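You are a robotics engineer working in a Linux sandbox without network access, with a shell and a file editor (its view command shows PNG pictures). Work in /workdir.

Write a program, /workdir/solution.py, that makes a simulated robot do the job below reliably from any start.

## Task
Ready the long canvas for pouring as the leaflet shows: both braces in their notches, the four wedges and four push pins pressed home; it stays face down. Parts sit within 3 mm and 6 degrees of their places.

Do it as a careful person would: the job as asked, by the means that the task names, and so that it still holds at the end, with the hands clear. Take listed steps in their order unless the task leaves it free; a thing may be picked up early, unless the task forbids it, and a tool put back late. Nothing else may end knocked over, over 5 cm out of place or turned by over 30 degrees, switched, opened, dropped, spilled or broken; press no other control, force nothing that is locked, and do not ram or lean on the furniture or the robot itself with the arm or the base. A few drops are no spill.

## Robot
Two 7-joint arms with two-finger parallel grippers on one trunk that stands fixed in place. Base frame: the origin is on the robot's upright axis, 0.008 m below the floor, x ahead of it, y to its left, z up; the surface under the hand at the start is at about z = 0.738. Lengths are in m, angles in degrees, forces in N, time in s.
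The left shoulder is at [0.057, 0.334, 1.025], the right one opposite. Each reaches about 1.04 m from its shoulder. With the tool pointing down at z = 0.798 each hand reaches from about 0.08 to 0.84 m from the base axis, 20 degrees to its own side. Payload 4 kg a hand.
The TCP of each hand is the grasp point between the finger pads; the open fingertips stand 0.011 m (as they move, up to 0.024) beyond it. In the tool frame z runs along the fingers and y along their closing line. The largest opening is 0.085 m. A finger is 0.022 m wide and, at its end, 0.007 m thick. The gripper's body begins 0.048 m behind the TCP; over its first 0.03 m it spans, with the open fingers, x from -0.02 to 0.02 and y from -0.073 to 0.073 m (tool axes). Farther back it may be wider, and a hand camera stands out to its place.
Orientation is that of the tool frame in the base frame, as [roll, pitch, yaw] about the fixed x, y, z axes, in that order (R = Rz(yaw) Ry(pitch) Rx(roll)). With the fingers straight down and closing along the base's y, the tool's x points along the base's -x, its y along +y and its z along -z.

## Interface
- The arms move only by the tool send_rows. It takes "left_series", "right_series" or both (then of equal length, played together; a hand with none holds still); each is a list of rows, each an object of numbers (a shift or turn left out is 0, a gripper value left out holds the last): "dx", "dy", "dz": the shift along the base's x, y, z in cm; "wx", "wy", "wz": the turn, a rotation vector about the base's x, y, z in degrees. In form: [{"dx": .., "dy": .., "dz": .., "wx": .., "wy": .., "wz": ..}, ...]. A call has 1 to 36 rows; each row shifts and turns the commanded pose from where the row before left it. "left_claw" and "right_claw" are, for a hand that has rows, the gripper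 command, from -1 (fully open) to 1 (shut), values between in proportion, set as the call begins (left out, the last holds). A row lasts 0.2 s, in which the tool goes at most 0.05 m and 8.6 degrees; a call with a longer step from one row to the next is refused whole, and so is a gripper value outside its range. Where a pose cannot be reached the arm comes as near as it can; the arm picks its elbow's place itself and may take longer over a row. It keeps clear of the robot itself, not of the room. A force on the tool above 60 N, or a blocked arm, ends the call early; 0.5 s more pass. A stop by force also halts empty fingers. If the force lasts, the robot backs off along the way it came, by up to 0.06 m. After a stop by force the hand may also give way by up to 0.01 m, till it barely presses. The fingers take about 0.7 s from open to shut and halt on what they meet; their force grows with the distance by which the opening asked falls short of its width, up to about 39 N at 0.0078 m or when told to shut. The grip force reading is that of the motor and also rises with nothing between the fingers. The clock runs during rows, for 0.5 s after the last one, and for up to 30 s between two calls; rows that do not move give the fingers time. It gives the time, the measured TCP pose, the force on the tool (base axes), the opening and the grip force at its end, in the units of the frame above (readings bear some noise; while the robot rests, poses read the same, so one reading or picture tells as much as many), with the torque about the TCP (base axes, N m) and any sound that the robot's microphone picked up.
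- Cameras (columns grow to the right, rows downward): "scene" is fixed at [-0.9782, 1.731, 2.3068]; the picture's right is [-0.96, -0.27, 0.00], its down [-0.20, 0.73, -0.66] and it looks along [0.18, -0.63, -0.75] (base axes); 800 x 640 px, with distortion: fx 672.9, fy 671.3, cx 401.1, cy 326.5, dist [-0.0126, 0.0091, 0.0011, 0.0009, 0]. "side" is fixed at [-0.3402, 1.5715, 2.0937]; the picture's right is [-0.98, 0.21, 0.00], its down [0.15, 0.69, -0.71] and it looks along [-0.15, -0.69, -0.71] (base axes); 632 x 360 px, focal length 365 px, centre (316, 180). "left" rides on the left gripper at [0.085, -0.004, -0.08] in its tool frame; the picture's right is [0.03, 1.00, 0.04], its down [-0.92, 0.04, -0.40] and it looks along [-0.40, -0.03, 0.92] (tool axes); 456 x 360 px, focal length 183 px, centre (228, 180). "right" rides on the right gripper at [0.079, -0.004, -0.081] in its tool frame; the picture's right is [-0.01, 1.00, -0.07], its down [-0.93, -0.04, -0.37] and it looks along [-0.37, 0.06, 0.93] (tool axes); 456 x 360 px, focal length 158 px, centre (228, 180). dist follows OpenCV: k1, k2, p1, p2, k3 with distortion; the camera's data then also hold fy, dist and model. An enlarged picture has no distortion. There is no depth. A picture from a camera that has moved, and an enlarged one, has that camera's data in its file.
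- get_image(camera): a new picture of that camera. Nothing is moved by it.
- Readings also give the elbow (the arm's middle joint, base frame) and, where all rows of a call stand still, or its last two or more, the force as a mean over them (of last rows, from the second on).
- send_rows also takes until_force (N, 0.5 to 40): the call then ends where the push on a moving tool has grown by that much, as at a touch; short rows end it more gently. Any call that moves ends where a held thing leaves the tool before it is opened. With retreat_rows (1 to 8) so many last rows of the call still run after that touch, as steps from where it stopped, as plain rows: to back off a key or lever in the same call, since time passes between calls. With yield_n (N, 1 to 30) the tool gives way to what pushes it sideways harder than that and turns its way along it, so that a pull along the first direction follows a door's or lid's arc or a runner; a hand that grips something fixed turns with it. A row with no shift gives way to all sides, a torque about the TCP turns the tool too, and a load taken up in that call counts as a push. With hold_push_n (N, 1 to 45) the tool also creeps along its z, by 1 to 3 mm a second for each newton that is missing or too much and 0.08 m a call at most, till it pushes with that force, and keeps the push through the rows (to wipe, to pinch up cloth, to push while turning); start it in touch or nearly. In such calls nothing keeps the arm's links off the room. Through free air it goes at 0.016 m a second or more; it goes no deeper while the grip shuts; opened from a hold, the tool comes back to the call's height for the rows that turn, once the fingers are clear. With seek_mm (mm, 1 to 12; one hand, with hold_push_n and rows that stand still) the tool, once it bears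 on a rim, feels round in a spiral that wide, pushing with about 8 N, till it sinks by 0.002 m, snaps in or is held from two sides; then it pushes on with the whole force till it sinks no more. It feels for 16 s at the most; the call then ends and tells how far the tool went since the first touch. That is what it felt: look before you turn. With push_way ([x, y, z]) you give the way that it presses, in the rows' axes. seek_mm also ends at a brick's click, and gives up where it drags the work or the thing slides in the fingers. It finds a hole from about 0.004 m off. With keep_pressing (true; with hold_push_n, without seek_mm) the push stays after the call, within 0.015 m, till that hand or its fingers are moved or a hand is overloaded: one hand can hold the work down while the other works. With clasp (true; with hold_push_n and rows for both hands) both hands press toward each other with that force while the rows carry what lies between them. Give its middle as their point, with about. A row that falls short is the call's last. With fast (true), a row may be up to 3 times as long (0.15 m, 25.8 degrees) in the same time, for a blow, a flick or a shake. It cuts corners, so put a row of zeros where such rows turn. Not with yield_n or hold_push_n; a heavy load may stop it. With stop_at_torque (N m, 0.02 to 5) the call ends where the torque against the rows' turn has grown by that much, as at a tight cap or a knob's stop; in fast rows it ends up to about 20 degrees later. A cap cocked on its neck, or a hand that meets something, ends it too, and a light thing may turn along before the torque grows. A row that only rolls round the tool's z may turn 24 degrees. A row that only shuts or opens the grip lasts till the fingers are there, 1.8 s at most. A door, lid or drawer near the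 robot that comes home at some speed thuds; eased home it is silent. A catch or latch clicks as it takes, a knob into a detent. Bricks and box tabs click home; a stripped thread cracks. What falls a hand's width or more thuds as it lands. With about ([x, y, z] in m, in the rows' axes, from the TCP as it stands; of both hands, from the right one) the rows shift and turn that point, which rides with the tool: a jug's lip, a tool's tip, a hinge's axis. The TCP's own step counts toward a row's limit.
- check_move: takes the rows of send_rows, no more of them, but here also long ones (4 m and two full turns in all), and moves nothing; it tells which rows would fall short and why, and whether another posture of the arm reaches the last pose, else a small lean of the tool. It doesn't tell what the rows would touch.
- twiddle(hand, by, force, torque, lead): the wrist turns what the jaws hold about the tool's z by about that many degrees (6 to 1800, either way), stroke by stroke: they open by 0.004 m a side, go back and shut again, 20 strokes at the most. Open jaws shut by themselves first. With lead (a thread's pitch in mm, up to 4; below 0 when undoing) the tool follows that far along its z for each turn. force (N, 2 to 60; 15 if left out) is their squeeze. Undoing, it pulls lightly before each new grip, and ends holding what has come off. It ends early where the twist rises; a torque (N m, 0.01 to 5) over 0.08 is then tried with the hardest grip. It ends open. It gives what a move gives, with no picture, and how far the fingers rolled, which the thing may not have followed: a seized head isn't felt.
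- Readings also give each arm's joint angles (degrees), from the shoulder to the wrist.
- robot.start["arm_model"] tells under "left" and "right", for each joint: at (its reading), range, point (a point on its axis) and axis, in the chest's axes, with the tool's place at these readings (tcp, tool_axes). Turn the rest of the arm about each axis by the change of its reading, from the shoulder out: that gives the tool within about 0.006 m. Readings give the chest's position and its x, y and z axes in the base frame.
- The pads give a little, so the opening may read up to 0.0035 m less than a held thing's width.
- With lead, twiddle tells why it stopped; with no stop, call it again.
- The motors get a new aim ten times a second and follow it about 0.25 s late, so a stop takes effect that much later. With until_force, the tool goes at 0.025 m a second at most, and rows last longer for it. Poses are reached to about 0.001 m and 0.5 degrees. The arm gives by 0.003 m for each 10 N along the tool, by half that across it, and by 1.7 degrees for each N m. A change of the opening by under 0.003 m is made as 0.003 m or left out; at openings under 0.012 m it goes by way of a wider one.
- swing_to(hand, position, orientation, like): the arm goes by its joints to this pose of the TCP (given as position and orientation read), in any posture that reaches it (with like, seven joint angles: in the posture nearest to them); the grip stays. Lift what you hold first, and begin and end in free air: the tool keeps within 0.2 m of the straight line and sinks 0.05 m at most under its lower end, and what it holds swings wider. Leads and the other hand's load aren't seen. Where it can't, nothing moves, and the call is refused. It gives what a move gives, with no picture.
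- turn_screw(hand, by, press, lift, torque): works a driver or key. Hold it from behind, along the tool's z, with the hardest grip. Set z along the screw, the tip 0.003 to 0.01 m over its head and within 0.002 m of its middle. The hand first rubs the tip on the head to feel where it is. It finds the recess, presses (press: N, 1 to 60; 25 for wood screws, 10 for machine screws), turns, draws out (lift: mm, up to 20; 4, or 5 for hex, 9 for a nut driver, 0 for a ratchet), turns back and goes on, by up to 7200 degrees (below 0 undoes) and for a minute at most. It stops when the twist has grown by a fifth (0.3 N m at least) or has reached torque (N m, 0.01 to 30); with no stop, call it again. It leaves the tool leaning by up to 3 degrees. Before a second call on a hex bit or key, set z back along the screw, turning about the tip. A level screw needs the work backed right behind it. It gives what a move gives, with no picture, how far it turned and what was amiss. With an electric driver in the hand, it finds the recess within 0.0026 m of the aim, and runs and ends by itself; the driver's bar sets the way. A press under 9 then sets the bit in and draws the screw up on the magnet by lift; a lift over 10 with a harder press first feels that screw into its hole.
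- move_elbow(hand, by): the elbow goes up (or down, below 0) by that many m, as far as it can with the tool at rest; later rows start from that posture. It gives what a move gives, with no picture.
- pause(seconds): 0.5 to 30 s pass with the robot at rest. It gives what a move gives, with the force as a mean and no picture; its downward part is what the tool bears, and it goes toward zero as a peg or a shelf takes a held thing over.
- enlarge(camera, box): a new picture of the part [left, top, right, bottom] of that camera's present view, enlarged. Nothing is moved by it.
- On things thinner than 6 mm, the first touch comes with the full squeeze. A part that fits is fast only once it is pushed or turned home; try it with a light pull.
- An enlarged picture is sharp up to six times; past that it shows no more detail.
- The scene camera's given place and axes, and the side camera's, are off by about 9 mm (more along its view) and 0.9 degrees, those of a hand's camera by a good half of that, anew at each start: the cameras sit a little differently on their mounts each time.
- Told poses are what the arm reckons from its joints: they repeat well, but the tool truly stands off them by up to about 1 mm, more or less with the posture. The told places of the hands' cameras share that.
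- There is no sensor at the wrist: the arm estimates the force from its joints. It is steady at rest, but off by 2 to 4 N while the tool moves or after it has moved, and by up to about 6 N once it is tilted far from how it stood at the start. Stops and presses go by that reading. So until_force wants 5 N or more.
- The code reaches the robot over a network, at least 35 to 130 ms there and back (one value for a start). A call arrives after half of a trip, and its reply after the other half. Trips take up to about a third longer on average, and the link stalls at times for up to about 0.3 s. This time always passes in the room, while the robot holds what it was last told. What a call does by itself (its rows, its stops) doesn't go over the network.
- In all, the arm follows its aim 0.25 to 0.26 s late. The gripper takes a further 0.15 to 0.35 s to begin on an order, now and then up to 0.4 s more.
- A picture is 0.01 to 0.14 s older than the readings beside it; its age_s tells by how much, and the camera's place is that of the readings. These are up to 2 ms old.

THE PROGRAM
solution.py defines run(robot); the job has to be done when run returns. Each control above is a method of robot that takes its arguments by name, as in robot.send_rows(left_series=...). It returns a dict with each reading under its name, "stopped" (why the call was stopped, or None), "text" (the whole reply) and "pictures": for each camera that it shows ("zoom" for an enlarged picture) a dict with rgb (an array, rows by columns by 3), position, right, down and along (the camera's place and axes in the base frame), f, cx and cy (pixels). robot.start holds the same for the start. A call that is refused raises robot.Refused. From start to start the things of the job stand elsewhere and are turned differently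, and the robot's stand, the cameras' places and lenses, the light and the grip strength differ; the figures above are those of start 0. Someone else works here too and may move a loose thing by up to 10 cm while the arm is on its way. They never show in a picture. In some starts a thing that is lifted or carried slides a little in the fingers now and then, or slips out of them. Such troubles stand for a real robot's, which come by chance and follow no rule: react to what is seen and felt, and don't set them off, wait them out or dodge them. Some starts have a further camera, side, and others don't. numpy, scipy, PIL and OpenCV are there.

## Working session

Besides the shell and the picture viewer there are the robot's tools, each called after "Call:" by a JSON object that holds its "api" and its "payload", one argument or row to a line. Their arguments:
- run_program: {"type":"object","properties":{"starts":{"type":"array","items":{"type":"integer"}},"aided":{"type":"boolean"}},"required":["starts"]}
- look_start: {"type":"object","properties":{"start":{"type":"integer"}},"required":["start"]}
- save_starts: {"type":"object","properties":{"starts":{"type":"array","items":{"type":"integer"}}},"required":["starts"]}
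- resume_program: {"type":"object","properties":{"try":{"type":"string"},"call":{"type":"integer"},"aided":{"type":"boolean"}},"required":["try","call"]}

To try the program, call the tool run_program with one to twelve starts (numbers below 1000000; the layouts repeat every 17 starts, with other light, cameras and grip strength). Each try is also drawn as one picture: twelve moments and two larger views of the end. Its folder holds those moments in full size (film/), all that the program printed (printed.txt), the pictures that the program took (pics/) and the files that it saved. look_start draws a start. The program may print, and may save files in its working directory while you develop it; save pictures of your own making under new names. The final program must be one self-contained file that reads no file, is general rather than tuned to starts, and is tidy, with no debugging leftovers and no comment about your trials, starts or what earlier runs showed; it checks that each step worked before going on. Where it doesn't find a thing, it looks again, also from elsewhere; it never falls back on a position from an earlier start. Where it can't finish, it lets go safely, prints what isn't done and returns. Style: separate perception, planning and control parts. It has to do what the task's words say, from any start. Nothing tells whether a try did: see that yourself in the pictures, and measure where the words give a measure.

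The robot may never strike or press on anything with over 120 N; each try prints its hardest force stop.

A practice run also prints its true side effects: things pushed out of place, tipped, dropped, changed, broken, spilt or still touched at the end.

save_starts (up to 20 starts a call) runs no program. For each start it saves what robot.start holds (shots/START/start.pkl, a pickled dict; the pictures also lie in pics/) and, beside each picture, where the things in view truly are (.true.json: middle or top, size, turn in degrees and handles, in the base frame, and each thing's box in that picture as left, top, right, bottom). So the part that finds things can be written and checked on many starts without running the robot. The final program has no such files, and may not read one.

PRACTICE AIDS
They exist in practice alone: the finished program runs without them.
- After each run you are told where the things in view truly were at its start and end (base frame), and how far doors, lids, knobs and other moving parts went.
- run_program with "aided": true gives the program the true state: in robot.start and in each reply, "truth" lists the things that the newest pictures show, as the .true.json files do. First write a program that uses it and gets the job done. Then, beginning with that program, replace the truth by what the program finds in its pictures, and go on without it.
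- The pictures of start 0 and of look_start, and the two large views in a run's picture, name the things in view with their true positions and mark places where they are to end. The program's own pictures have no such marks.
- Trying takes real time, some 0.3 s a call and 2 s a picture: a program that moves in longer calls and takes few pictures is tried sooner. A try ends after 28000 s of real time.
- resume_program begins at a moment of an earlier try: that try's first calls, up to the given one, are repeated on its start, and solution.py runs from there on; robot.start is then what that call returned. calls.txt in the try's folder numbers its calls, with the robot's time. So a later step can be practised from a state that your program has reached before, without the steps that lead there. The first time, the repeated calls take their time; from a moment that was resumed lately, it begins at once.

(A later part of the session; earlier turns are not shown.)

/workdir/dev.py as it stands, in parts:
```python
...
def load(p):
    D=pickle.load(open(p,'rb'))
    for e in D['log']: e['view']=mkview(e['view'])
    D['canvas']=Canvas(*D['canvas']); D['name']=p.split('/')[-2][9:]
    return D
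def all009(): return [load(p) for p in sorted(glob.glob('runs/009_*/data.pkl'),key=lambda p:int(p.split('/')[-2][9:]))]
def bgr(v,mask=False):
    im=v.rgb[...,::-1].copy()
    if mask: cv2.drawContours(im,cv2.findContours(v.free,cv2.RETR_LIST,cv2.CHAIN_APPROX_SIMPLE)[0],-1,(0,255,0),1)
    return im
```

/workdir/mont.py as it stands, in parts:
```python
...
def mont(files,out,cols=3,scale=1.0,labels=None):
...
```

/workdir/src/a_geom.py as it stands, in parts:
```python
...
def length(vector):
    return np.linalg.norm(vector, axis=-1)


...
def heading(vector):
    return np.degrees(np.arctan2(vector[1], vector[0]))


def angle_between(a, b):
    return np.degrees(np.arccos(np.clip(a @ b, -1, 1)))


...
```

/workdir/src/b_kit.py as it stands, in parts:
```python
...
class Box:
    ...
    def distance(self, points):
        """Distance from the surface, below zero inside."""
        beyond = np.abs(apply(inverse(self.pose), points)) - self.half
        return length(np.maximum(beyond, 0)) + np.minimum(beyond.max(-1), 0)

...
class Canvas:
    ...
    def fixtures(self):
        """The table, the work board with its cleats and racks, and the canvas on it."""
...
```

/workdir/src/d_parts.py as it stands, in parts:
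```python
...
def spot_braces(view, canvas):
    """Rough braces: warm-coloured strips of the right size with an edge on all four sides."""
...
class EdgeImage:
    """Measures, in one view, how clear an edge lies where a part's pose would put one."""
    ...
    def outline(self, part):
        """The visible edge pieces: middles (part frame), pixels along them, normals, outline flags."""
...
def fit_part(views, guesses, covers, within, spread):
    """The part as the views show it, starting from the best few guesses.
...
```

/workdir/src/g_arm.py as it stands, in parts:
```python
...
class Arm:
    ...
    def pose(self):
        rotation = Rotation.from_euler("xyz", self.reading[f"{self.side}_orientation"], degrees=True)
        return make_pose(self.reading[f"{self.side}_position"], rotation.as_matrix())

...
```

```bash
cd /workdir && cat src/c_view.py src/d_parts.py
```

```text
# ==================================================================================================
# Perception
# ==================================================================================================


def camera_pose(picture):
    axes = np.c_[picture["right"], picture["down"], picture["along"]]
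    return make_pose(picture["position"], Rotation.from_matrix(axes).as_matrix())


class View:
    """A hand camera's picture with its geometry and the pixels that the hand leaves free."""

    def __init__(self, picture, mount, correction, opening):
        self.rgb = picture["rgb"]
        self.focal = picture["f"]
        self.centre = np.array([picture["cx"], picture["cy"]]) - 0.5
        self.told = camera_pose(picture)
        self.pose = self.told @ correction
        self.tool = self.told @ inverse(mount)
        self.opening = opening
        self.free = np.ones(self.rgb.shape[:2], np.uint8)
        for hull in hand_hulls(opening):
            outline = cv2.convexHull(self.project(apply(self.tool, hull)).round().astype(np.int32))
            cv2.fillConvexPoly(self.free, outline, 0)
        margin = 2 * int(1 + 0.006 * self.focal) + 1
        self.free = cv2.erode(self.free, np.ones((margin, margin), np.uint8), borderValue=0)

    def project(self, points):
        local = apply(inverse(self.pose), points)
        return self.centre + self.focal * local[..., :2] / np.maximum(local[..., 2:], 0.005)

    def ray(self, pixels):
        flat = (np.asarray(pixels) - self.centre) / self.focal
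        return unit(np.concatenate([flat, np.ones_like(flat[..., :1])], -1) @ self.pose[:3, :3].T)

    def at_height(self, pixels, z):
        ray = self.ray(pixels)
        return self.pose[:3, 3] + ray * (z - self.pose[2, 3]) / np.minimum(ray[..., 2:], -1e-3)

    def sees(self, points):
        column, row = np.moveaxis(self.project(points).round().astype(int), -1, 0)
        rows, columns = self.free.shape
        return self.free[row.clip(0, rows - 1), column.clip(0, columns - 1)] > 0

    def pixel_size(self, point):
        return apply(inverse(self.pose), point)[2] / self.focal

    def log_colour(self, blur=0.7):
        return np.log(cv2.GaussianBlur(self.rgb.astype(np.float32), (0, 0), blur) + 12)

    def sample(self, image, points):
        """The image's values at a two-dimensional array of points in space."""
        pixels = self.project(points).astype(np.float32)
        return cv2.remap(image, pixels, None, cv2.INTER_LINEAR, borderMode=cv2.BORDER_REPLICATE)


def plane_grid(pose, half, step):
    """A square of points in the pose's xy plane, indexed by x, then y."""
    line = np.arange(-round(half / step), round(half / step) + 1) * step
    return pose[:3, 3] + line[:, None, None] * pose[:3, 0] + line[None, :, None] * pose[:3, 1]


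def patch_mean(image, offset, size, step):
    """For each cell of a grid image, the mean over a patch that lies at an offset from it."""
    cells = tuple(2 * round(extent / step / 2) + 1 for extent in size[::-1])
    shift = np.float32([[1, 0, -offset[1] / step], [0, 1, -offset[0] / step]])
    return cv2.warpAffine(cv2.blur(image, cells), shift, image.shape[1::-1])


# ---- the canvas ----------------------------------------------------------------------------------


def spot_canvas(view):
    """A rough canvas: four bars that are warmer in colour than what lies on both sides of them."""
    step = 0.005
    colour = view.log_colour()
    warmth = (colour[..., 0] + colour[..., 1]) / 2 - colour[..., 2]
    below = np.r_[view.pose[:2, 3], WORK_HEIGHT]
    best_score, best = 0.4, None
    for yaw in np.arange(-45, 46, 3):
        grid = plane_grid(make_pose(below, turn(Z, yaw)), 0.6, step)
        image = view.sample(warmth, grid)
        seen = view.sees(grid).astype(np.float32)
        for scale in np.arange(0.86, 1.15, 0.04):
            score = 0
            for axis, side, part in itertools.product((0, 1), (-1, 1), (-1, 1)):
                across, along = np.eye(2)[axis], np.eye(2)[1 - axis]
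                run = (CANVAS_HALF[1 - axis] - BAR_WIDTH - 0.01) * scale
                middle = (CANVAS_HALF[axis] - (BAR_WIDTH + CLOTH_HEM) / 2) * scale
                size = 0.01 * across + run * along
                inner, bar, outer = (side * (middle + out) * across + part * run / 2 * along
                                     for out in (-0.045, 0, 0.021))
                contrast = patch_mean(image, bar, size, step) - np.maximum(
                    patch_mean(image, inner, size, step), patch_mean(image, outer, size, step))
                score = score + np.tanh(contrast / 0.25) * patch_mean(seen, bar, size, step) / 8
            cell = np.unravel_index(score.argmax(), score.shape)
            if score[cell] > best_score:
                best_score, best = score[cell], Canvas(make_pose(grid[cell], turn(Z, yaw)), scale)
    return best


def find_ring(view, near, within):
    """The pixel at the middle of the ring printed round a pin hole, or None."""
    step = 0.0003
    grid = plane_grid(make_pose(near), within + 1.5 * RING_RADIUS, step)
    image = cv2.GaussianBlur(view.sample(view.log_colour(), grid)[..., :2].mean(-1), (0, 0), 1)
    lines = cv2.morphologyEx(image, cv2.MORPH_BLACKHAT, np.ones((11, 11), np.uint8)) * view.sees(grid)
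    matches = []
    for radius in range(round(0.85 * RING_RADIUS / step), round(1.15 * RING_RADIUS / step)):
        kernel = cv2.circle(np.zeros((81, 81), np.float32), (40, 40), radius, 1, 2)
        _, match, _, cell = cv2.minMaxLoc(cv2.filter2D(lines.clip(0, 0.2), -1, kernel / kernel.sum()))
        matches.append((match, radius, cell))
    match, radius, centre = max(matches)
    if match < 0.11:
        return None
    spokes = circle(72)
    terms = np.c_[np.ones(72), spokes, spokes[:, 0] * spokes[:, 1], spokes[:, 0] ** 2 - 0.5]
    for _ in range(3):
        radii = radius + np.arange(-6, 6.1, 0.5)
        cells = np.float32(centre + spokes[:, None] * radii[:, None])
        darkness = cv2.remap(lines, cells, None, cv2.INTER_LINEAR)
        weight = np.maximum(darkness - 0.5 * darkness.max(1, keepdims=True), 1e-9)
        found = weight @ radii / weight.sum(1)
        fit = np.linalg.lstsq(terms, found, rcond=None)[0]
        radius, centre = fit[0], centre + fit[1:3]
    if np.std(terms @ fit - found) > 0.6 or darkness.max(1).min() < 0.04:
        return None
    return view.project(grid[0, 0] + step * np.r_[centre[::-1], 0])


def fit_canvas(sightings, guess, correction=None):
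    """Fits the canvas to ring sightings, each (view, ring number, pixel).

    Without a correction of the camera's mount, that is fitted too, with the canvas's height and
    size. Returns the canvas, the correction and how far each sighting misses its ring.
    """
    def unpack(values):
        change = np.r_[values, np.zeros(11 - len(values))]
        pose = nudged(guess.pose, [change[0], change[1], change[3], 0, 0, change[2]])
        mount = nudged(np.eye(4), change[5:]) if correction is None else correction
        return Canvas(pose, guess.scale + change[4] / 100), mount

    def misses(values):
        canvas, mount = unpack(values)
        rings, rows = canvas.rings(), []
        for view, number, pixel in sightings:
            local = apply(inverse(view.told @ mount), rings[number])
            rows.append(local[:2] - local[2] * (pixel - view.centre) / view.focal)
        return np.array(rows)

    spread = np.array([50, 50, 5, 20, 6, 4, 4, 6, 0.6, 0.6, 0.6])[:11 if correction is None else 3]
    values = least_squares(lambda v: np.r_[misses(v).ravel() / 0.0003, v / spread],
                           np.zeros(len(spread)), loss="soft_l1", f_scale=2).x
    return *unpack(values), length(misses(values))


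# ---- spotting parts in an overview ---------------------------------------------------------------


def spot_braces(view, canvas):
    """Rough braces: warm-coloured strips of the right size with an edge on all four sides."""
    step, scale = 0.002, canvas.scale
    half_length, half_width = BRACE.shape[0].max(0)[:2] * scale
    colour = view.log_colour(0.9) @ np.float32(BRACE.contrast.T)
    middle = view.at_height(np.array(view.free.shape[::-1]) / 2, canvas.point([0, 0, -0.018])[2])
    found = []
    for yaw in np.arange(0, 180, 3):
        grid = plane_grid(make_pose(middle, turn(Z, yaw)), 0.3, step)
        image, seen = view.sample(colour, grid), view.sees(grid)
        sides, ends = (np.tanh(length(patch_mean(np.gradient(image, axis=axis), (0, 0), size, step))
                               / (0.6 * BRACE.edge)) * seen
                       for axis, size in ((1, (0.04, 0)), (0, (0, 0.016))))
        near_side, near_end = cv2.dilate(sides, np.ones((1, 3))), cv2.dilate(ends, np.ones((5, 1)))
        pieces = [patch_mean(near_side, (along * half_length, side * half_width), (0.02, 0), step)
                  for along in (-0.65, 0, 0.65) for side in (-1, 1)]
        pieces += 2 * [patch_mean(near_end, (side * half_length, 0), (0, 0), step) for side in (-1, 1)]
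        body = (1.7 * half_length, half_width)
        crossings = cv2.dilate(ends, np.ones((round(body[0] / step) | 1, 1)))
        warmth = patch_mean(image[..., 1] + image[..., 2], (0, 0), body, step)
        score = np.exp(np.log(np.add(pieces, 0.01)).mean(0)) * (1 - 0.5 * crossings) * (warmth > 0.3)
        for cell in zip(*np.nonzero((score > 0.45) & (score == cv2.dilate(score, np.ones((15, 15)))))):
            found.append(Part(BRACE, make_pose(grid[cell], turn(Z, yaw)), scale, float(score[cell])))
    return distinct(found)


def spot_blobs(view, canvas, kind):
    """Rough push pins (red blobs) or wedges (small dark blobs without colour)."""
    colour = view.log_colour()
    height = canvas.point([0, 0, -0.008])[2]
    pixel = view.pixel_size(view.at_height(np.array(view.free.shape[::-1]) / 2, height))
    disc = cv2.getStructuringElement(cv2.MORPH_ELLIPSE, (round(0.04 / pixel) | 1,) * 2)
    mix = (colour @ np.float32(kind.contrast.T))[..., 0]
    depth = cv2.morphologyEx(mix, cv2.MORPH_BLACKHAT, disc)
    if kind is PIN:
        mask, areas = (depth > 0.35) & (mix < -0.6), (2.5e-4, 1.4e-3)
    else:
        warmth = colour[..., 0] - colour[..., 2]
        grey = np.percentile(warmth[colour.mean(-1) > np.percentile(colour.mean(-1), 25)], 8)
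        mask, areas = (depth > 0.28) & (warmth < grey + 0.38), (7e-5, 1.1e-3)
    mask = cv2.morphologyEx(np.uint8(mask), cv2.MORPH_OPEN, np.ones((3, 3)))
    count, labels, stats, centres = cv2.connectedComponentsWithStats(mask)
    found = []
    for label in range(1, count):
        blob = labels == label
        if (areas[0] < stats[label, 4] * pixel ** 2 < areas[1] and view.free[blob].all()
                and 0.014 < stats[label, 2:4].max() * pixel < 0.055):
            score = float(np.tanh(depth[blob].mean()))
            found.append(Part(kind, make_pose(view.at_height(centres[label], height) + 0.012 * Z),
                              canvas.scale, score))
    return found


def spot_parts(view, canvas, kind):
    return spot_braces(view, canvas) if kind is BRACE else spot_blobs(view, canvas, kind)


def distinct(parts, apart=0.022):
    """The parts, best first, without second sightings of the same one."""
    kept = []
    for part in sorted(parts, key=lambda part: -part.score):
        if all(min(box.distance(part.middle) for box in other.boxes()) > apart / 2 for other in kept):
            kept.append(part)
    return kept


# ---- fitting a part's outline to close views -----------------------------------------------------


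def block_edges(part, eye):
    """Pieces of a block's edges that face the eye: middles, half vectors, whether on its outline."""
    rings = part.shape
    following = np.roll(rings, -1, axis=1)
    normals = np.cross(following[:-1] - rings[:-1], rings[1:] - rings[:-1])
    facing = (normals * (eye - rings[:-1])).sum(-1) > 0
    edges = []
    for k in range(4):
        edges.append((rings[0, k], following[0, k], facing[0, k], eye[2] > 0))
        edges.append((rings[-1, k], following[-1, k], facing[-1, k], eye[2] < rings[-1, 0, 2]))
        edges += [(rings[n, k], rings[n + 1, k], facing[n, k], facing[n, k - 1]) for n in range(len(facing))]
    pieces = []
    for start, end, first, second in edges:
        if first or second:
            count = 2 if length(end - start) < 0.018 else 3 if length(end - start) < 0.05 else 8
            pieces += [(start + (end - start) * (n + 0.7) / (count + 0.4),
                        (end - start) / (2 * count + 0.8), first != second) for n in range(count)]
    return [np.array(column) for column in zip(*pieces)]


def rim_edges(part, view):
    """Short tangents all round the outline of a push pin's head."""
    points, ways = part.shape[:7].reshape(-1, 3), circle(24)
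    farthest = (view.project(apply(part.pose, points)) @ ways.T).argmax(0)
    tangents = np.c_[-ways[:, 1], ways[:, 0]] @ (inverse(part.pose) @ view.pose)[:3, :2].T
    return points[farthest], 0.0012 * tangents, np.ones(len(ways), bool)


class EdgeImage:
    """Measures, in one view, how clear an edge lies where a part's pose would put one."""

    def __init__(self, view, part, covers):
        self.view, self.covers = view, covers
        self.pixel = view.pixel_size(part.middle)
        self.image = view.log_colour(0.6) @ np.float32(part.kind.contrast.T / part.kind.edge)
        self.slopes = {}

    def outline(self, part):
        """The visible edge pieces: middles (part frame), pixels along them, normals, outline flags."""
        view, eye = self.view, self.view.pose[:3, 3]
        middles, halves, outer = (rim_edges(part, view) if part.kind is PIN
                                  else block_edges(part, apply(inverse(part.pose), eye)))
        points = apply(part.pose, middles[:, None] + halves[:, None] * np.linspace(-1, 1, 5)[:, None])
        pixels = view.project(points)
        along = pixels[:, -1] - pixels[:, 0]
        seen = view.sees(points).all(1) & (length(along) * self.pixel > 0.4 * length(halves))
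        for box in self.covers:
            seen &= ~box.hides(eye, points[:, 2])
        normals = unit(along[:, ::-1] * (1, -1))
        normals *= np.sign(((pixels[:, 2] - view.project(part.middle)) * normals).sum(1))[:, None]
        return middles[seen], pixels[seen], normals[seen], outer[seen]

    def steps(self, pixels, normals, outer, shifts, blur):
        """The step across each piece at each shift in pixels; 1 is a clear one."""
        if blur not in self.slopes:
            smooth = np.atleast_3d(cv2.GaussianBlur(self.image, (0, 0), blur)) * 2.5 * np.hypot(blur, 1.2)
            self.slopes[blur] = [np.float32(np.gradient(smooth, axis=axis)) for axis in (1, 0)]
        places = np.float32(pixels[:, :, None] + shifts[..., None, :, :])
        step = 0
        for slope, share in zip(self.slopes[blur], normals.T):
            values = cv2.remap(slope, places.reshape(-1, *places.shape[2:]), None, cv2.INTER_LINEAR)
            step = step + values.reshape(*places.shape[:3], -1).mean(1) * share[:, None, None]
        if step.shape[-1] > 1:
            return length(step)
        return np.where(outer[:, None], np.maximum(step[..., 0], 0), np.abs(step[..., 0]))

    def support(self, part, shifts, blur):
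        """For each shift of the part in space, its edges' summed clearness, and what that could be."""
        _, pixels, normals, outer = self.outline(part)
        if len(outer) == 0:
            return np.zeros(len(shifts)), 0.0
        moved = self.view.project(part.middle + shifts) - self.view.project(part.middle)
        weights = np.where(outer, 1.0, 0.3)
        return weights @ np.tanh(self.steps(pixels, normals, outer, moved, blur)), weights.sum()

    def nearest_edges(self, part, reach):
        """The likeliest edge within reach of each piece: middles, normals, offsets, weights."""
        middles, pixels, normals, outer = self.outline(part)
        if len(outer) == 0:
            return middles, normals, np.zeros(0), np.zeros(0)
        reach = max(reach / self.pixel, 2.0)
        offsets = np.arange(-reach, reach + 0.1, 0.25)
        steps = self.steps(pixels, normals, outer, normals[:, None] * offsets[:, None], 0.8)
        peaks = (steps >= np.roll(steps, 1, 1)) & (steps >= np.roll(steps, -1, 1))
        peaks[:, [0, -1]] = False
        merit = peaks * steps / (1 + steps) * np.exp(-0.7 * (offsets / reach) ** 2)
        weights = np.tanh(3 * merit.max(1)) * np.where(outer, 1.0, 0.5)
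        return middles, normals, (pixels[:, 2] * normals).sum(1) + offsets[merit.argmax(1)], weights


def best_shift(images, part, shifts, blur):
    """The part after the one of the shifts that suits the pictures best, with its score."""
    sums, totals = zip(*(image.support(part, shifts, max(0.8, round(blur / image.pixel, 1)))
                         for image in images))
    scores = sum(sums) / max(sum(totals), 4.0)
    return part.at(shifted(part.pose, shifts[scores.argmax()]), float(scores.max()))


def refine(images, part, spread, reaches=(0.003, 0.002, 0.001, 0.001)):
    """Draws the part's outline onto the edges; spread is the doubt about its pose (mm, degrees)."""
    change = np.zeros(6)
    for reach in reaches:
        edges = [image.nearest_edges(part.at(nudged(part.pose, change)), reach) for image in images]

        def misses(values):
            pose, rows = nudged(part.pose, values), [values / spread]
            for image, (middles, normals, offsets, weights) in zip(images, edges):
                across = (image.view.project(apply(pose, middles)) * normals).sum(1) - offsets
                rows.append(weights * across * image.pixel / (reach / 5))
            return np.concatenate(rows)

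        change = least_squares(misses, change, loss="soft_l1", max_nfev=15).x
    return best_shift(images, part.at(nudged(part.pose, change)), np.zeros((1, 3)), 0)


def fit_part(views, guesses, covers, within, spread):
    """The part as the views show it, starting from the best few guesses.

    within holds up to three vectors along which a guess may be off.
    """
    covers = [box for box in covers if box.distance(guesses[0].middle) < 0.1]
    images = [EdgeImage(view, guesses[0], covers) for view in views]
    ranges = [np.linspace(-way, way, 2 * round(length(way) / 0.0015) + 1) for way in within]
    shifts = np.array([sum(parts, np.zeros(3)) for parts in itertools.product(*ranges)])
    rough = sorted((best_shift(images, guess, shifts, 0.0007) for guess in guesses),
                   key=lambda part: -part.score)
    return max((refine(images, part, np.array(spread, float)) for part in rough[:4]),
               key=lambda part: part.score)
```

```bash
cd /workdir && cat src/e_plan.py src/g_arm.py collect.py dev.py mont.py t2.py
```

```text
# ==================================================================================================
# Planning
# ==================================================================================================

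UPPER_ARM, FOREARM = 0.4208, 0.3143


def lean_and_yaw(rotation):
    """Splits the tool's orientation into a yaw about the vertical and a lean (rotation vector)."""
    lean = unit(np.cross(-Z, rotation[:, 2])) * angle_between(-Z, rotation[:, 2])
    return lean, heading(turn(-lean) @ rotation[:, 0])


def tool_rotation(lean, yaw):
    return turn(lean) @ turn(Z, yaw) @ FINGERS_DOWN


def wrist_from(shoulder, tool):
    return tool[:3, 3] - WRIST_TO_TCP * tool[:3, 2] - shoulder


def strain(shoulder, tool):
    """How awkward a tool pose is with the elbow up: 0 is easy, infinity is out of reach."""
    wrist = wrist_from(shoulder, tool)
    distance, radius = length(wrist), length(wrist[:2])
    if not 0.29 < distance < 0.722 or radius < 0.2:
        return np.inf
    dip = np.arccos((distance ** 2 + FOREARM ** 2 - UPPER_ARM ** 2) / (2 * distance * FOREARM))
    forearm_slope = np.degrees(np.arctan2(wrist[2], radius) - dip)
    bend = forearm_slope - heading([tool[:2, 2] @ wrist[:2] / radius, tool[2, 2]])
    roll = abs(wrapped(lean_and_yaw(tool[:3, :3])[1] - heading(wrist)))
    if not 14 < bend < 108 or roll > 150:
        return np.inf
    return (max(0, distance - 0.68) / 0.04 + max(0, roll - 100) / 50
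            + max(0, 25 - bend) / 10 + max(0, bend - 98) / 10)


def viewpoint(shoulder, mount, target, distance, roll=0.0, least_lean=0.0):
    """A tool pose that puts the camera as nearly over the target as the arm allows, or None."""
    outward = heading(target - shoulder)
    for lean in sorted(range(-30, 55, 5), key=abs):
        rotation = (turn(Z, outward) @ turn(Y, -lean) @ turn(Z, roll) @ turn(Y, -least_lean)
                    @ FINGERS_DOWN)
        sight = turn(Z, outward) @ turn(Y, -lean) @ Z
        tool = make_pose(target + distance * sight - rotation @ mount[:3, 3], rotation)
        if strain(shoulder, tool) < 0.8:
            return tool
    return None


def path(start, goal, start_yaw, goal_yaw, pace):
    """Evenly spaced tool poses up to the goal; the yaws say which way round the hand turns."""
    start_lean, goal_lean = lean_and_yaw(start[:3, :3])[0], lean_and_yaw(goal[:3, :3])[0]
    shift = goal[:3, 3] - start[:3, 3]
    swing = abs(goal_yaw - start_yaw) + length(goal_lean - start_lean)
    count = int(max(length(shift) / pace, swing / 7.5)) + 1
    return [make_pose(start[:3, 3] + share * shift,
                      tool_rotation(start_lean + share * (goal_lean - start_lean),
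                                    start_yaw + share * (goal_yaw - start_yaw)))
            for share in np.arange(1, count + 1) / count]


# ==================================================================================================
# Control
# ==================================================================================================


class Setback(Exception):
    """A step didn't work out; the job looks again and tries anew."""


class Arm:
    """One arm with its gripper and camera."""

    def __init__(self, robot, side):
        self.robot, self.side = robot, side
        self.reading = robot.start
        self.shoulder = np.add(robot.start["chest position"], robot.start["arm_model"][side]["point"][1])
        self.aim = self.pose
        self.whole_picture = robot.get_image(camera=side)["pictures"][side]
        self.mount = inverse(self.pose) @ camera_pose(self.whole_picture)
        self.correction = np.eye(4)
        self.canvas = None

    @property
    def pose(self):
        rotation = Rotation.from_euler("xyz", self.reading[f"{self.side}_orientation"], degrees=True)
        return make_pose(self.reading[f"{self.side}_position"], rotation.as_matrix())

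    @property
    def force(self):
        return np.array(self.reading[f"{self.side}_contact_force"])

    @property
    def opening(self):
        return self.reading[f"{self.side}_gripper_width"]

    def path_to(self, goal, pace):
        """The way from the commanded pose to the goal that keeps the last joint off its stops."""
        forearm = wrist_from(self.reading[f"{self.side}_elbow"], self.pose)
        roll = self.reading[f"{self.side}_joint angles"][6] * (1 if self.side == "right" else -1)
        now, neutral = heading(forearm) + roll, heading(wrist_from(self.shoulder, goal))
        return path(self.aim, goal, now + wrapped(lean_and_yaw(self.aim[:3, :3])[1] - now),
                    neutral + wrapped(lean_and_yaw(goal[:3, :3])[1] - neutral), pace)

    def follow(self, poses, opening=None, **options):
        """Runs through the poses; tells whether the call was stopped on the way."""
        if opening is not None:
            options[f"{self.side}_claw"] = float(np.clip(1 - 2 * opening / FULL_OPENING, -1, 1))
        for first in range(0, len(poses), 36):
            rows = []
            for pose in poses[first:first + 36]:
                step = np.r_[100 * (pose[:3, 3] - self.aim[:3, 3]),
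                             rotation_vector(pose[:3, :3] @ self.aim[:3, :3].T)]
                rows.append(dict(zip(("dx", "dy", "dz", "wx", "wy", "wz"), step.tolist())))
                self.aim = pose
            self.reading = self.robot.send_rows(**{f"{self.side}_series": rows}, **options)
            if self.reading["stopped"] or "out of reach" in self.reading["text"]:
                self.aim = self.pose
                return True
        return False

    def move(self, goal, pace=0.04, opening=None):
        """A move through free air that ends at rest."""
        if self.follow(self.path_to(goal, pace) + [goal] * 2, opening):
            raise Setback(f"the {self.side} arm stopped short: {self.reading['stopped'] or 'out of reach'}")

    def look(self, target=None, span=None):
        """A view from where the hand is: whole, or enlarged to show the span round the target."""
        if target is None:
            picture = self.robot.get_image(camera=self.side)["pictures"][self.side]
        else:
            whole = self.outlook()
            full = np.array(whole.free.shape[::-1])
            size = full * np.clip(span / whole.pixel_size(target) / full[1], 1 / 6, 1)
            corner = np.clip(whole.project(target) - size / 2, 0, full - size)
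            box = np.r_[corner, corner + size].round().astype(int).tolist()
            picture = self.robot.enlarge(camera=self.side, box=box)["pictures"]["zoom"]
        return View(picture, self.mount, self.correction, self.opening)

    def outlook(self):
        """The geometry of the camera's present view, without a new picture."""
        camera = self.pose @ self.mount
        placed = dict(zip(("right", "down", "along", "position"), camera[:3].T))
        return View({**self.whole_picture, **placed}, self.mount, self.correction, self.opening)


import pickle, time
def run(robot):
    log=[]; t0=time.process_time()
    def keep(tag,v,**k): log.append(dict(tag=tag,view=dict(v.__dict__),**k)); return v
    truth={}
    class Spy:
        start=robot.start
        def __getattr__(s,n):
            def f(**k):
                r=getattr(robot,n)(**k)
                for t in r.get('truth',[]): truth[(t['name'],tuple(np.round(t['centre'],2)))]=t
                return r
            return f
    sp=Spy()
    try:
        L,R=Arm(sp,'left'),Arm(sp,'right')
        L.move(make_pose([.3,.52,1.1],tool_rotation(0*Z,0)),opening=.004)
        R.move(make_pose([.42,-.22,1.08],tool_rotation(0*Z,0)),opening=.004)
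        v=keep('look',R.look()); cv=spot_canvas(v); S=[]
        def rings(arm,cv,within):
            for i,P in enumerate(cv.rings()):
                if arm.outlook().sees(P):
                    v=arm.look(P,2*within+.04); px=find_ring(v,P,within)
                    if px is None: print('noring',i); keep('noring',v,P=P)
                    else: S.append((v,i,px))
        rings(R,cv,.03)
        for roll,lean,d in((80,22,.28),(-80,22,.28),(0,0,.22)):
            cv,R.correction,m=fit_canvas(S,cv)
            R.move(viewpoint(R.shoulder,R.mount,cv.point([.02*(roll==0),0,0]),d,roll,lean))
            rings(R,cv,.025)
        cv,R.correction,m=fit_canvas(S,cv)
        print('canvas',cv.pose[:3,3].round(4),heading(cv.pose[:,0]).round(2),round(cv.scale,4),len(S),(m.max()*1000).round(2),[(t['centre'],t['foot_top_z'][1],t['size'][0]) for t in truth.values() if 'blank' in t['name']])
        for y in(.5,.25,0,-.25,-.5):
            T=viewpoint(R.shoulder,R.mount,cv.point([0,y,-.03]),.36)
            if T is None: print('noview',y); continue
            R.move(T)
            for x in(-.12,.1): keep('tile',R.look(cv.point([x,y,-.03]),.39))
        th=sorted([t for t in truth.values() if t['name'] in('canvas brace','canvas wedge','giant push pin')],key=lambda t:t['centre'][1])
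        n=0
        for t in th:
            P=np.array(t['centre']); n+=1
            if 'brace' in t['name']:
                R.move(viewpoint(R.shoulder,R.mount,P,.22)); keep('brace',R.look(P,.22),truth=t)
            elif n%2:
                for dy in(-.05,.05):
                    R.move(viewpoint(R.shoulder,R.mount,P+[0,dy,0],.19)); keep('small',R.look(P,.08),truth=t)
    finally:
        pickle.dump(dict(log=log,truth=list(truth.values()),canvas=(cv.pose,cv.scale),S=[(v.told,v.centre,v.focal,i,px) for v,i,px in S],corr=R.correction,mount=R.mount),open('data.pkl','wb')); print('cpu',time.process_time()-t0)
import pickle,glob,time,sys,os
exec(''.join(open(f).read() for f in sorted(glob.glob('/workdir/src/*.py'))))
from mont import mont
np.set_printoptions(precision=4,suppress=True,linewidth=170,legacy='1.25')
def mkview(d): v=View.__new__(View); v.__dict__.update(d); return v
def load(p):
    D=pickle.load(open(p,'rb'))
    for e in D['log']: e['view']=mkview(e['view'])
    D['canvas']=Canvas(*D['canvas']); D['name']=p.split('/')[-2][9:]
    return D
def all009(): return [load(p) for p in sorted(glob.glob('runs/009_*/data.pkl'),key=lambda p:int(p.split('/')[-2][9:]))]
def bgr(v,mask=False):
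    im=v.rgb[...,::-1].copy()
    if mask: cv2.drawContours(im,cv2.findContours(v.free,cv2.RETR_LIST,cv2.CHAIN_APPROX_SIMPLE)[0],-1,(0,255,0),1)
    return im
import sys,cv2,numpy as np
def mont(files,out,cols=3,scale=1.0,labels=None):
    ims=[cv2.imread(f) if isinstance(f,str) else f for f in files]
    ims=[cv2.resize(i,None,fx=scale,fy=scale,interpolation=cv2.INTER_CUBIC if scale>1 else cv2.INTER_AREA) for i in ims]
    h=max(i.shape[0] for i in ims);w=max(i.shape[1] for i in ims)
    rows=(len(ims)+cols-1)//cols
    M=np.zeros((rows*h,cols*w,3),np.uint8)
    for k,i in enumerate(ims):
        if i.ndim==2: i=cv2.cvtColor(i,cv2.COLOR_GRAY2BGR)
        i=i.copy()
        lab=labels[k] if labels else (files[k][-28:] if isinstance(files[k],str) else str(k))
        cv2.putText(i,lab,(3,14),0,0.45,(0,0,0),3);cv2.putText(i,lab,(3,14),0,0.45,(0,255,255),1)
        M[k//cols*h:k//cols*h+i.shape[0],k%cols*w:k%cols*w+i.shape[1]]=i
    cv2.imwrite(out,M)
if __name__=='__main__':
    mont(sys.argv[4:],sys.argv[1],int(sys.argv[2]),float(sys.argv[3]))
from dev import *
NM={BRACE:'canvas brace',WEDGE:'canvas wedge',PIN:'giant push pin'}
for D in all009():
    cv=D['canvas']; t0=time.time(); out=[]
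    for kind in KINDS:
        F=distinct([p for e in D['log'] if e['tag']=='tile' for p in spot_parts(e['view'],cv,kind) if -.24<cv.local(p.middle)[0]<.26])
        T=[np.array(t['centre']) for t in D['truth'] if t['name']==NM[kind]]
        s=''
        for p in F[:len(kind.seats)+3]:
            d=min(length((p.middle-t)[:2]) for t in T)
            s+=' %.2f:%s'%(p.score,'%.0f'%(d*1000) if d<.015 else 'X(%.2f,%.2f)'%tuple(cv.local(p.middle)[:2]))
        out.append(f'{kind.name[0]}{len(F)}'+s)
    print(D['name'],' | '.join(out),'%.0fs'%(time.time()-t0))
```

View /workdir/start0/pics/000_scene.png

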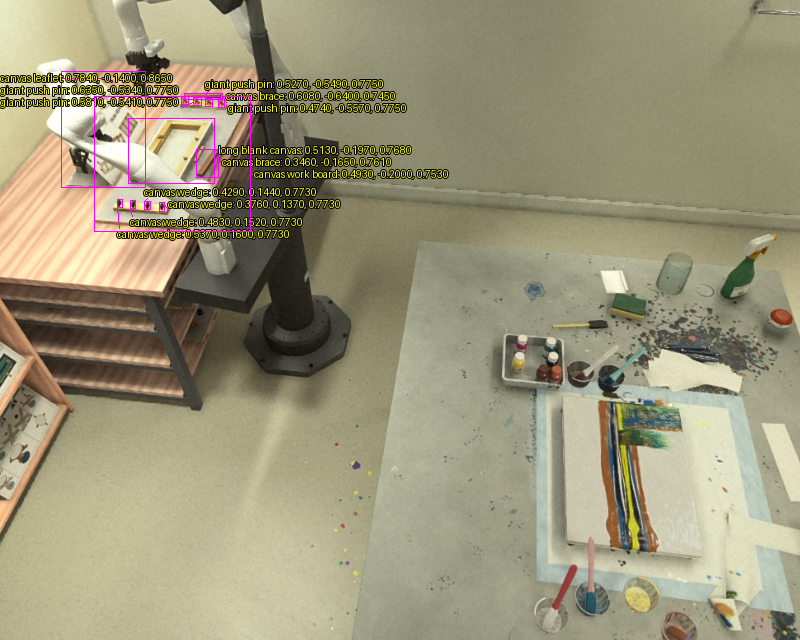

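```bash
cd /workdir && ls runs v | head -120; python3 -c "
from dev import *
D=load('runs/009_start10/data.pkl')
for t in D['truth']: print(t)
ims=[bgr(e['view'],True) for e in D['log'] if e['tag'] in('look','tile')]
print([i.shape for i in ims])
mont(ims,'v/a.png',4,0.6)
"
```

```text
runs:
002_start6
003_start0
004_start0
006_start0
007_start0
008_start12
009_start1
009_start10
009_start12
009_start13
009_start14
009_start15
009_start17
009_start21
009_start4
009_start5
009_start6
009_start8

v:
a.png
b.png
{'name': 'canvas brace', 'centre': [0.446, 0.196, 0.748], 'size': [0.023, 0.159, 0.016], 'yaw': -116.0, 'tilt': 11, 'foot_top_z': [0.729, 0.768]}
{'name': 'canvas brace', 'centre': [0.571, -0.644, 0.752], 'size': [0.023, 0.159, 0.016], 'yaw': -164.0, 'tilt': 0, 'foot_top_z': [0.745, 0.76]}
{'name': 'canvas wedge', 'centre': [0.466, 0.104, 0.764], 'size': [0.022, 0.006, 0.03], 'yaw': 104.0, 'tilt': 0, 'foot_top_z': [0.75, 0.779]}
{'name': 'giant push pin', 'centre': [0.633, -0.571, 0.766], 'size': [0.026, 0.026, 0.033], 'yaw': 27.0, 'tilt': 0, 'foot_top_z': [0.75, 0.783]}
{'name': 'canvas wedge', 'centre': [0.518, 0.116, 0.764], 'size': [0.022, 0.006, 0.03], 'yaw': 104.0, 'tilt': 0, 'foot_top_z': [0.75, 0.779]}
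{'name': 'giant push pin', 'centre': [0.685, -0.558, 0.766], 'size': [0.026, 0.026, 0.033], 'yaw': -76.0, 'tilt': 0, 'foot_top_z': [0.75, 0.783]}
{'name': 'canvas wedge', 'centre': [0.57, 0.129, 0.764], 'size': [0.022, 0.006, 0.03], 'yaw': 104.0, 'tilt': 0, 'foot_top_z': [0.75, 0.779]}
{'name': 'giant push pin', 'centre': [0.737, -0.545, 0.766], 'size': [0.026, 0.026, 0.033], 'yaw': 175.0, 'tilt': 0, 'foot_top_z': [0.75, 0.783]}
{'name': 'canvas wedge', 'centre': [0.623, 0.142, 0.764], 'size': [0.022, 0.006, 0.03], 'yaw': 104.0, 'tilt': 0, 'foot_top_z': [0.75, 0.779]}
{'name': 'giant push pin', 'centre': [0.79, -0.532, 0.766], 'size': [0.026, 0.026, 0.033], 'yaw': -85.0, 'tilt': 0, 'foot_top_z': [0.75, 0.783]}
{'name': 'long blank canvas', 'centre': [0.635, -0.212, 0.759], 'size': [0.397, 0.199, 0.029], 'yaw': -76.0, 'tilt': 0, 'foot_top_z': [0.745, 0.774]}
{'name': 'canvas work board', 'centre': [0.616, -0.217, 0.745], 'size': [0.841, 0.333, 0.031], 'yaw': -76.0, 'tilt': 0, 'foot_top_z': [0.729, 0.76]}
{'name': 'canvas leaflet', 'centre': [0.905, -0.141, 0.862], 'size': [0.422, 0.194, 0.267], 'yaw': -74.0, 'tilt': 0, 'foot_top_z': [0.729, 0.996]}
{'name': 'parcel work board', 'centre': [0.694, -0.198, 0.617], 'size': [0.86, 0.34, 0.016], 'yaw': -76.0, 'tilt': 0, 'foot_top_z': [0.609, 0.625]}
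[(360, 456, 3), (360, 456, 3), (360, 456, 3), (360, 456, 3), (360, 456, 3), (360, 456, 3), (360, 456, 3), (360, 456, 3), (360, 456, 3), (360, 456, 3), (360, 456, 3)]
```

View /workdir/v/a.png

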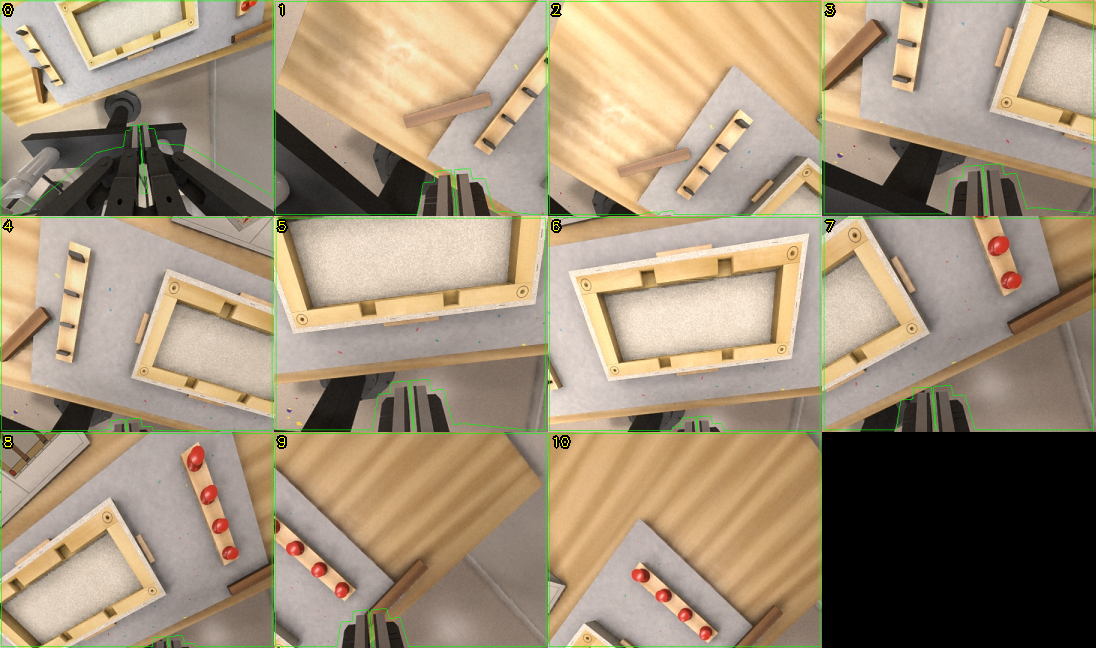

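```bash
cd /workdir && cat >> dev.py <<'EOF'
def draw(v,parts,covers=(),up=1,crop=None):
    im=cv2.resize(bgr(v,True),None,fx=up,fy=up,interpolation=cv2.INTER_CUBIC)
    for p,c in zip(parts,[(255,255,0),(255,0,255),(0,255,255),(255,0,0)]*5):
        E=EdgeImage(v,p,[b for b in covers if b.distance(p.middle)<.1])
        _,px,n,o=E.outline(p)
        for q in px:
            cv2.line(im,tuple(((q[0]+.5)*up*16-8).round().astype(int)),tuple(((q[-1]+.5)*up*16-8).round().astype(int)),c,1,cv2.LINE_AA,4)
    return im
EOF
cat > t3.py <<'EOF'
from dev import *
ims=[];labs=[]
for D in all009():
    cv=D['canvas']
    for e in D['log']:
        if e['tag']!='brace': continue
        v=e['view'];t=e['truth'];t0=time.time()
        F=[p for p in spot_braces(v,cv) if length((p.middle-t['centre'])[:2])<.04]
        t1=time.time()
        if not F: print(D['name'],'none'); ims.append(bgr(v,True)); labs.append(D['name']+' none'); continue
        g=F[0]
        p=fit_part([v],[g],cv.fixtures(),[],(5,5,10,3,10,5))
        print(D['name'],'%.2f %.2f'%(g.score,p.score),((p.middle-t['centre'])*1000).round(1),'yaw %.1f'%((heading(p.pose[:,0])-t['yaw'])%180-90),'tilt %.1f/%d'%(angle_between(Z,p.pose[:3,2]),t['tilt']),'%.1f %.1f'%(t1-t0,time.time()-t1))
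        ims.append(draw(v,[p],cv.fixtures()));labs.append(D['name'])
mont(ims[:12],'v/a.png',4,1,labs[:12]);mont(ims[12:],'v/b.png',4,1,labs[12:])
EOF
python3 t3.py
```

```text
1 0.90 0.89 [5.3 0.5 2. ] yaw -2.2 tilt 4.6/14 1.0 0.0
1 0.92 1.00 [ 2.7 -1.2  2.6] yaw 0.2 tilt 4.9/0 1.0 0.0
4 0.82 0.94 [-0.9 -1.4  0.8] yaw -0.3 tilt 6.8/0 0.9 0.0
4 0.83 0.97 [-0.8  0.2 -2.4] yaw 0.2 tilt 1.3/0 1.0 0.0
5 0.74 0.85 [ 7.3 -0.4 -0.5] yaw 0.3 tilt 1.0/0 1.0 0.0
5 0.83 0.88 [-2.7 -1.   4.7] yaw -0.5 tilt 11.5/11 1.0 0.0
6 0.84 0.97 [ 0.   0.9 -1.3] yaw -0.7 tilt 8.8/11 1.0 0.0
6 0.89 0.87 [-4.8  1.9 -0.4] yaw -0.3 tilt 9.6/0 1.0 0.0
8 0.94 1.00 [0.6 0.6 0. ] yaw 0.1 tilt 3.6/0 1.0 0.0
8 0.92 1.00 [0.7 3.1 0.2] yaw -0.1 tilt 4.7/0 1.0 0.0
10 0.88 0.98 [ 0.4 -0.9  1. ] yaw 0.1 tilt 2.3/0 1.0 0.0
10 0.93 0.88 [ 3.4 -0.9  3.2] yaw 1.0 tilt 8.6/11 1.0 0.0
12 0.87 0.80 [ 4.1 -1.3 17.8] yaw -1.2 tilt 15.9/0 0.9 0.0
12 0.92 1.00 [ 0.4 -2.2  0.9] yaw 0.3 tilt 1.1/0 1.0 0.0
13 0.89 0.90 [ 0.3 -0.1  2.4] yaw -1.3 tilt 9.2/9 1.0 0.0
13 0.89 1.00 [ 2.  -1.  -1.7] yaw -0.2 tilt 3.6/0 1.0 0.0
14 0.89 1.00 [0.1 0.5 1.1] yaw 0.2 tilt 2.6/0 1.0 0.0
14 0.93 0.97 [ 0.6 -0.7  0.7] yaw -0.2 tilt 0.1/0 1.0 0.0
15 0.93 0.89 [-1.2  0.9  3.9] yaw 0.4 tilt 1.5/0 1.0 0.0
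15 0.85 0.89 [ 1.2 -0.5  3.8] yaw 0.2 tilt 2.5/0 1.0 0.0
17 0.83 0.82 [ 3.9  0.2 15.4] yaw 0.3 tilt 7.7/0 1.0 0.0
17 0.94 1.00 [0.4 0.8 0.6] yaw 0.1 tilt 1.2/0 1.0 0.0
21 0.89 0.93 [-0.9 -3.4  1.4] yaw -0.5 tilt 5.9/0 1.0 0.0
21 0.90 0.98 [ 0.1 -4.5  2.1] yaw 0.4 tilt 9.3/0 1.0 0.0
```

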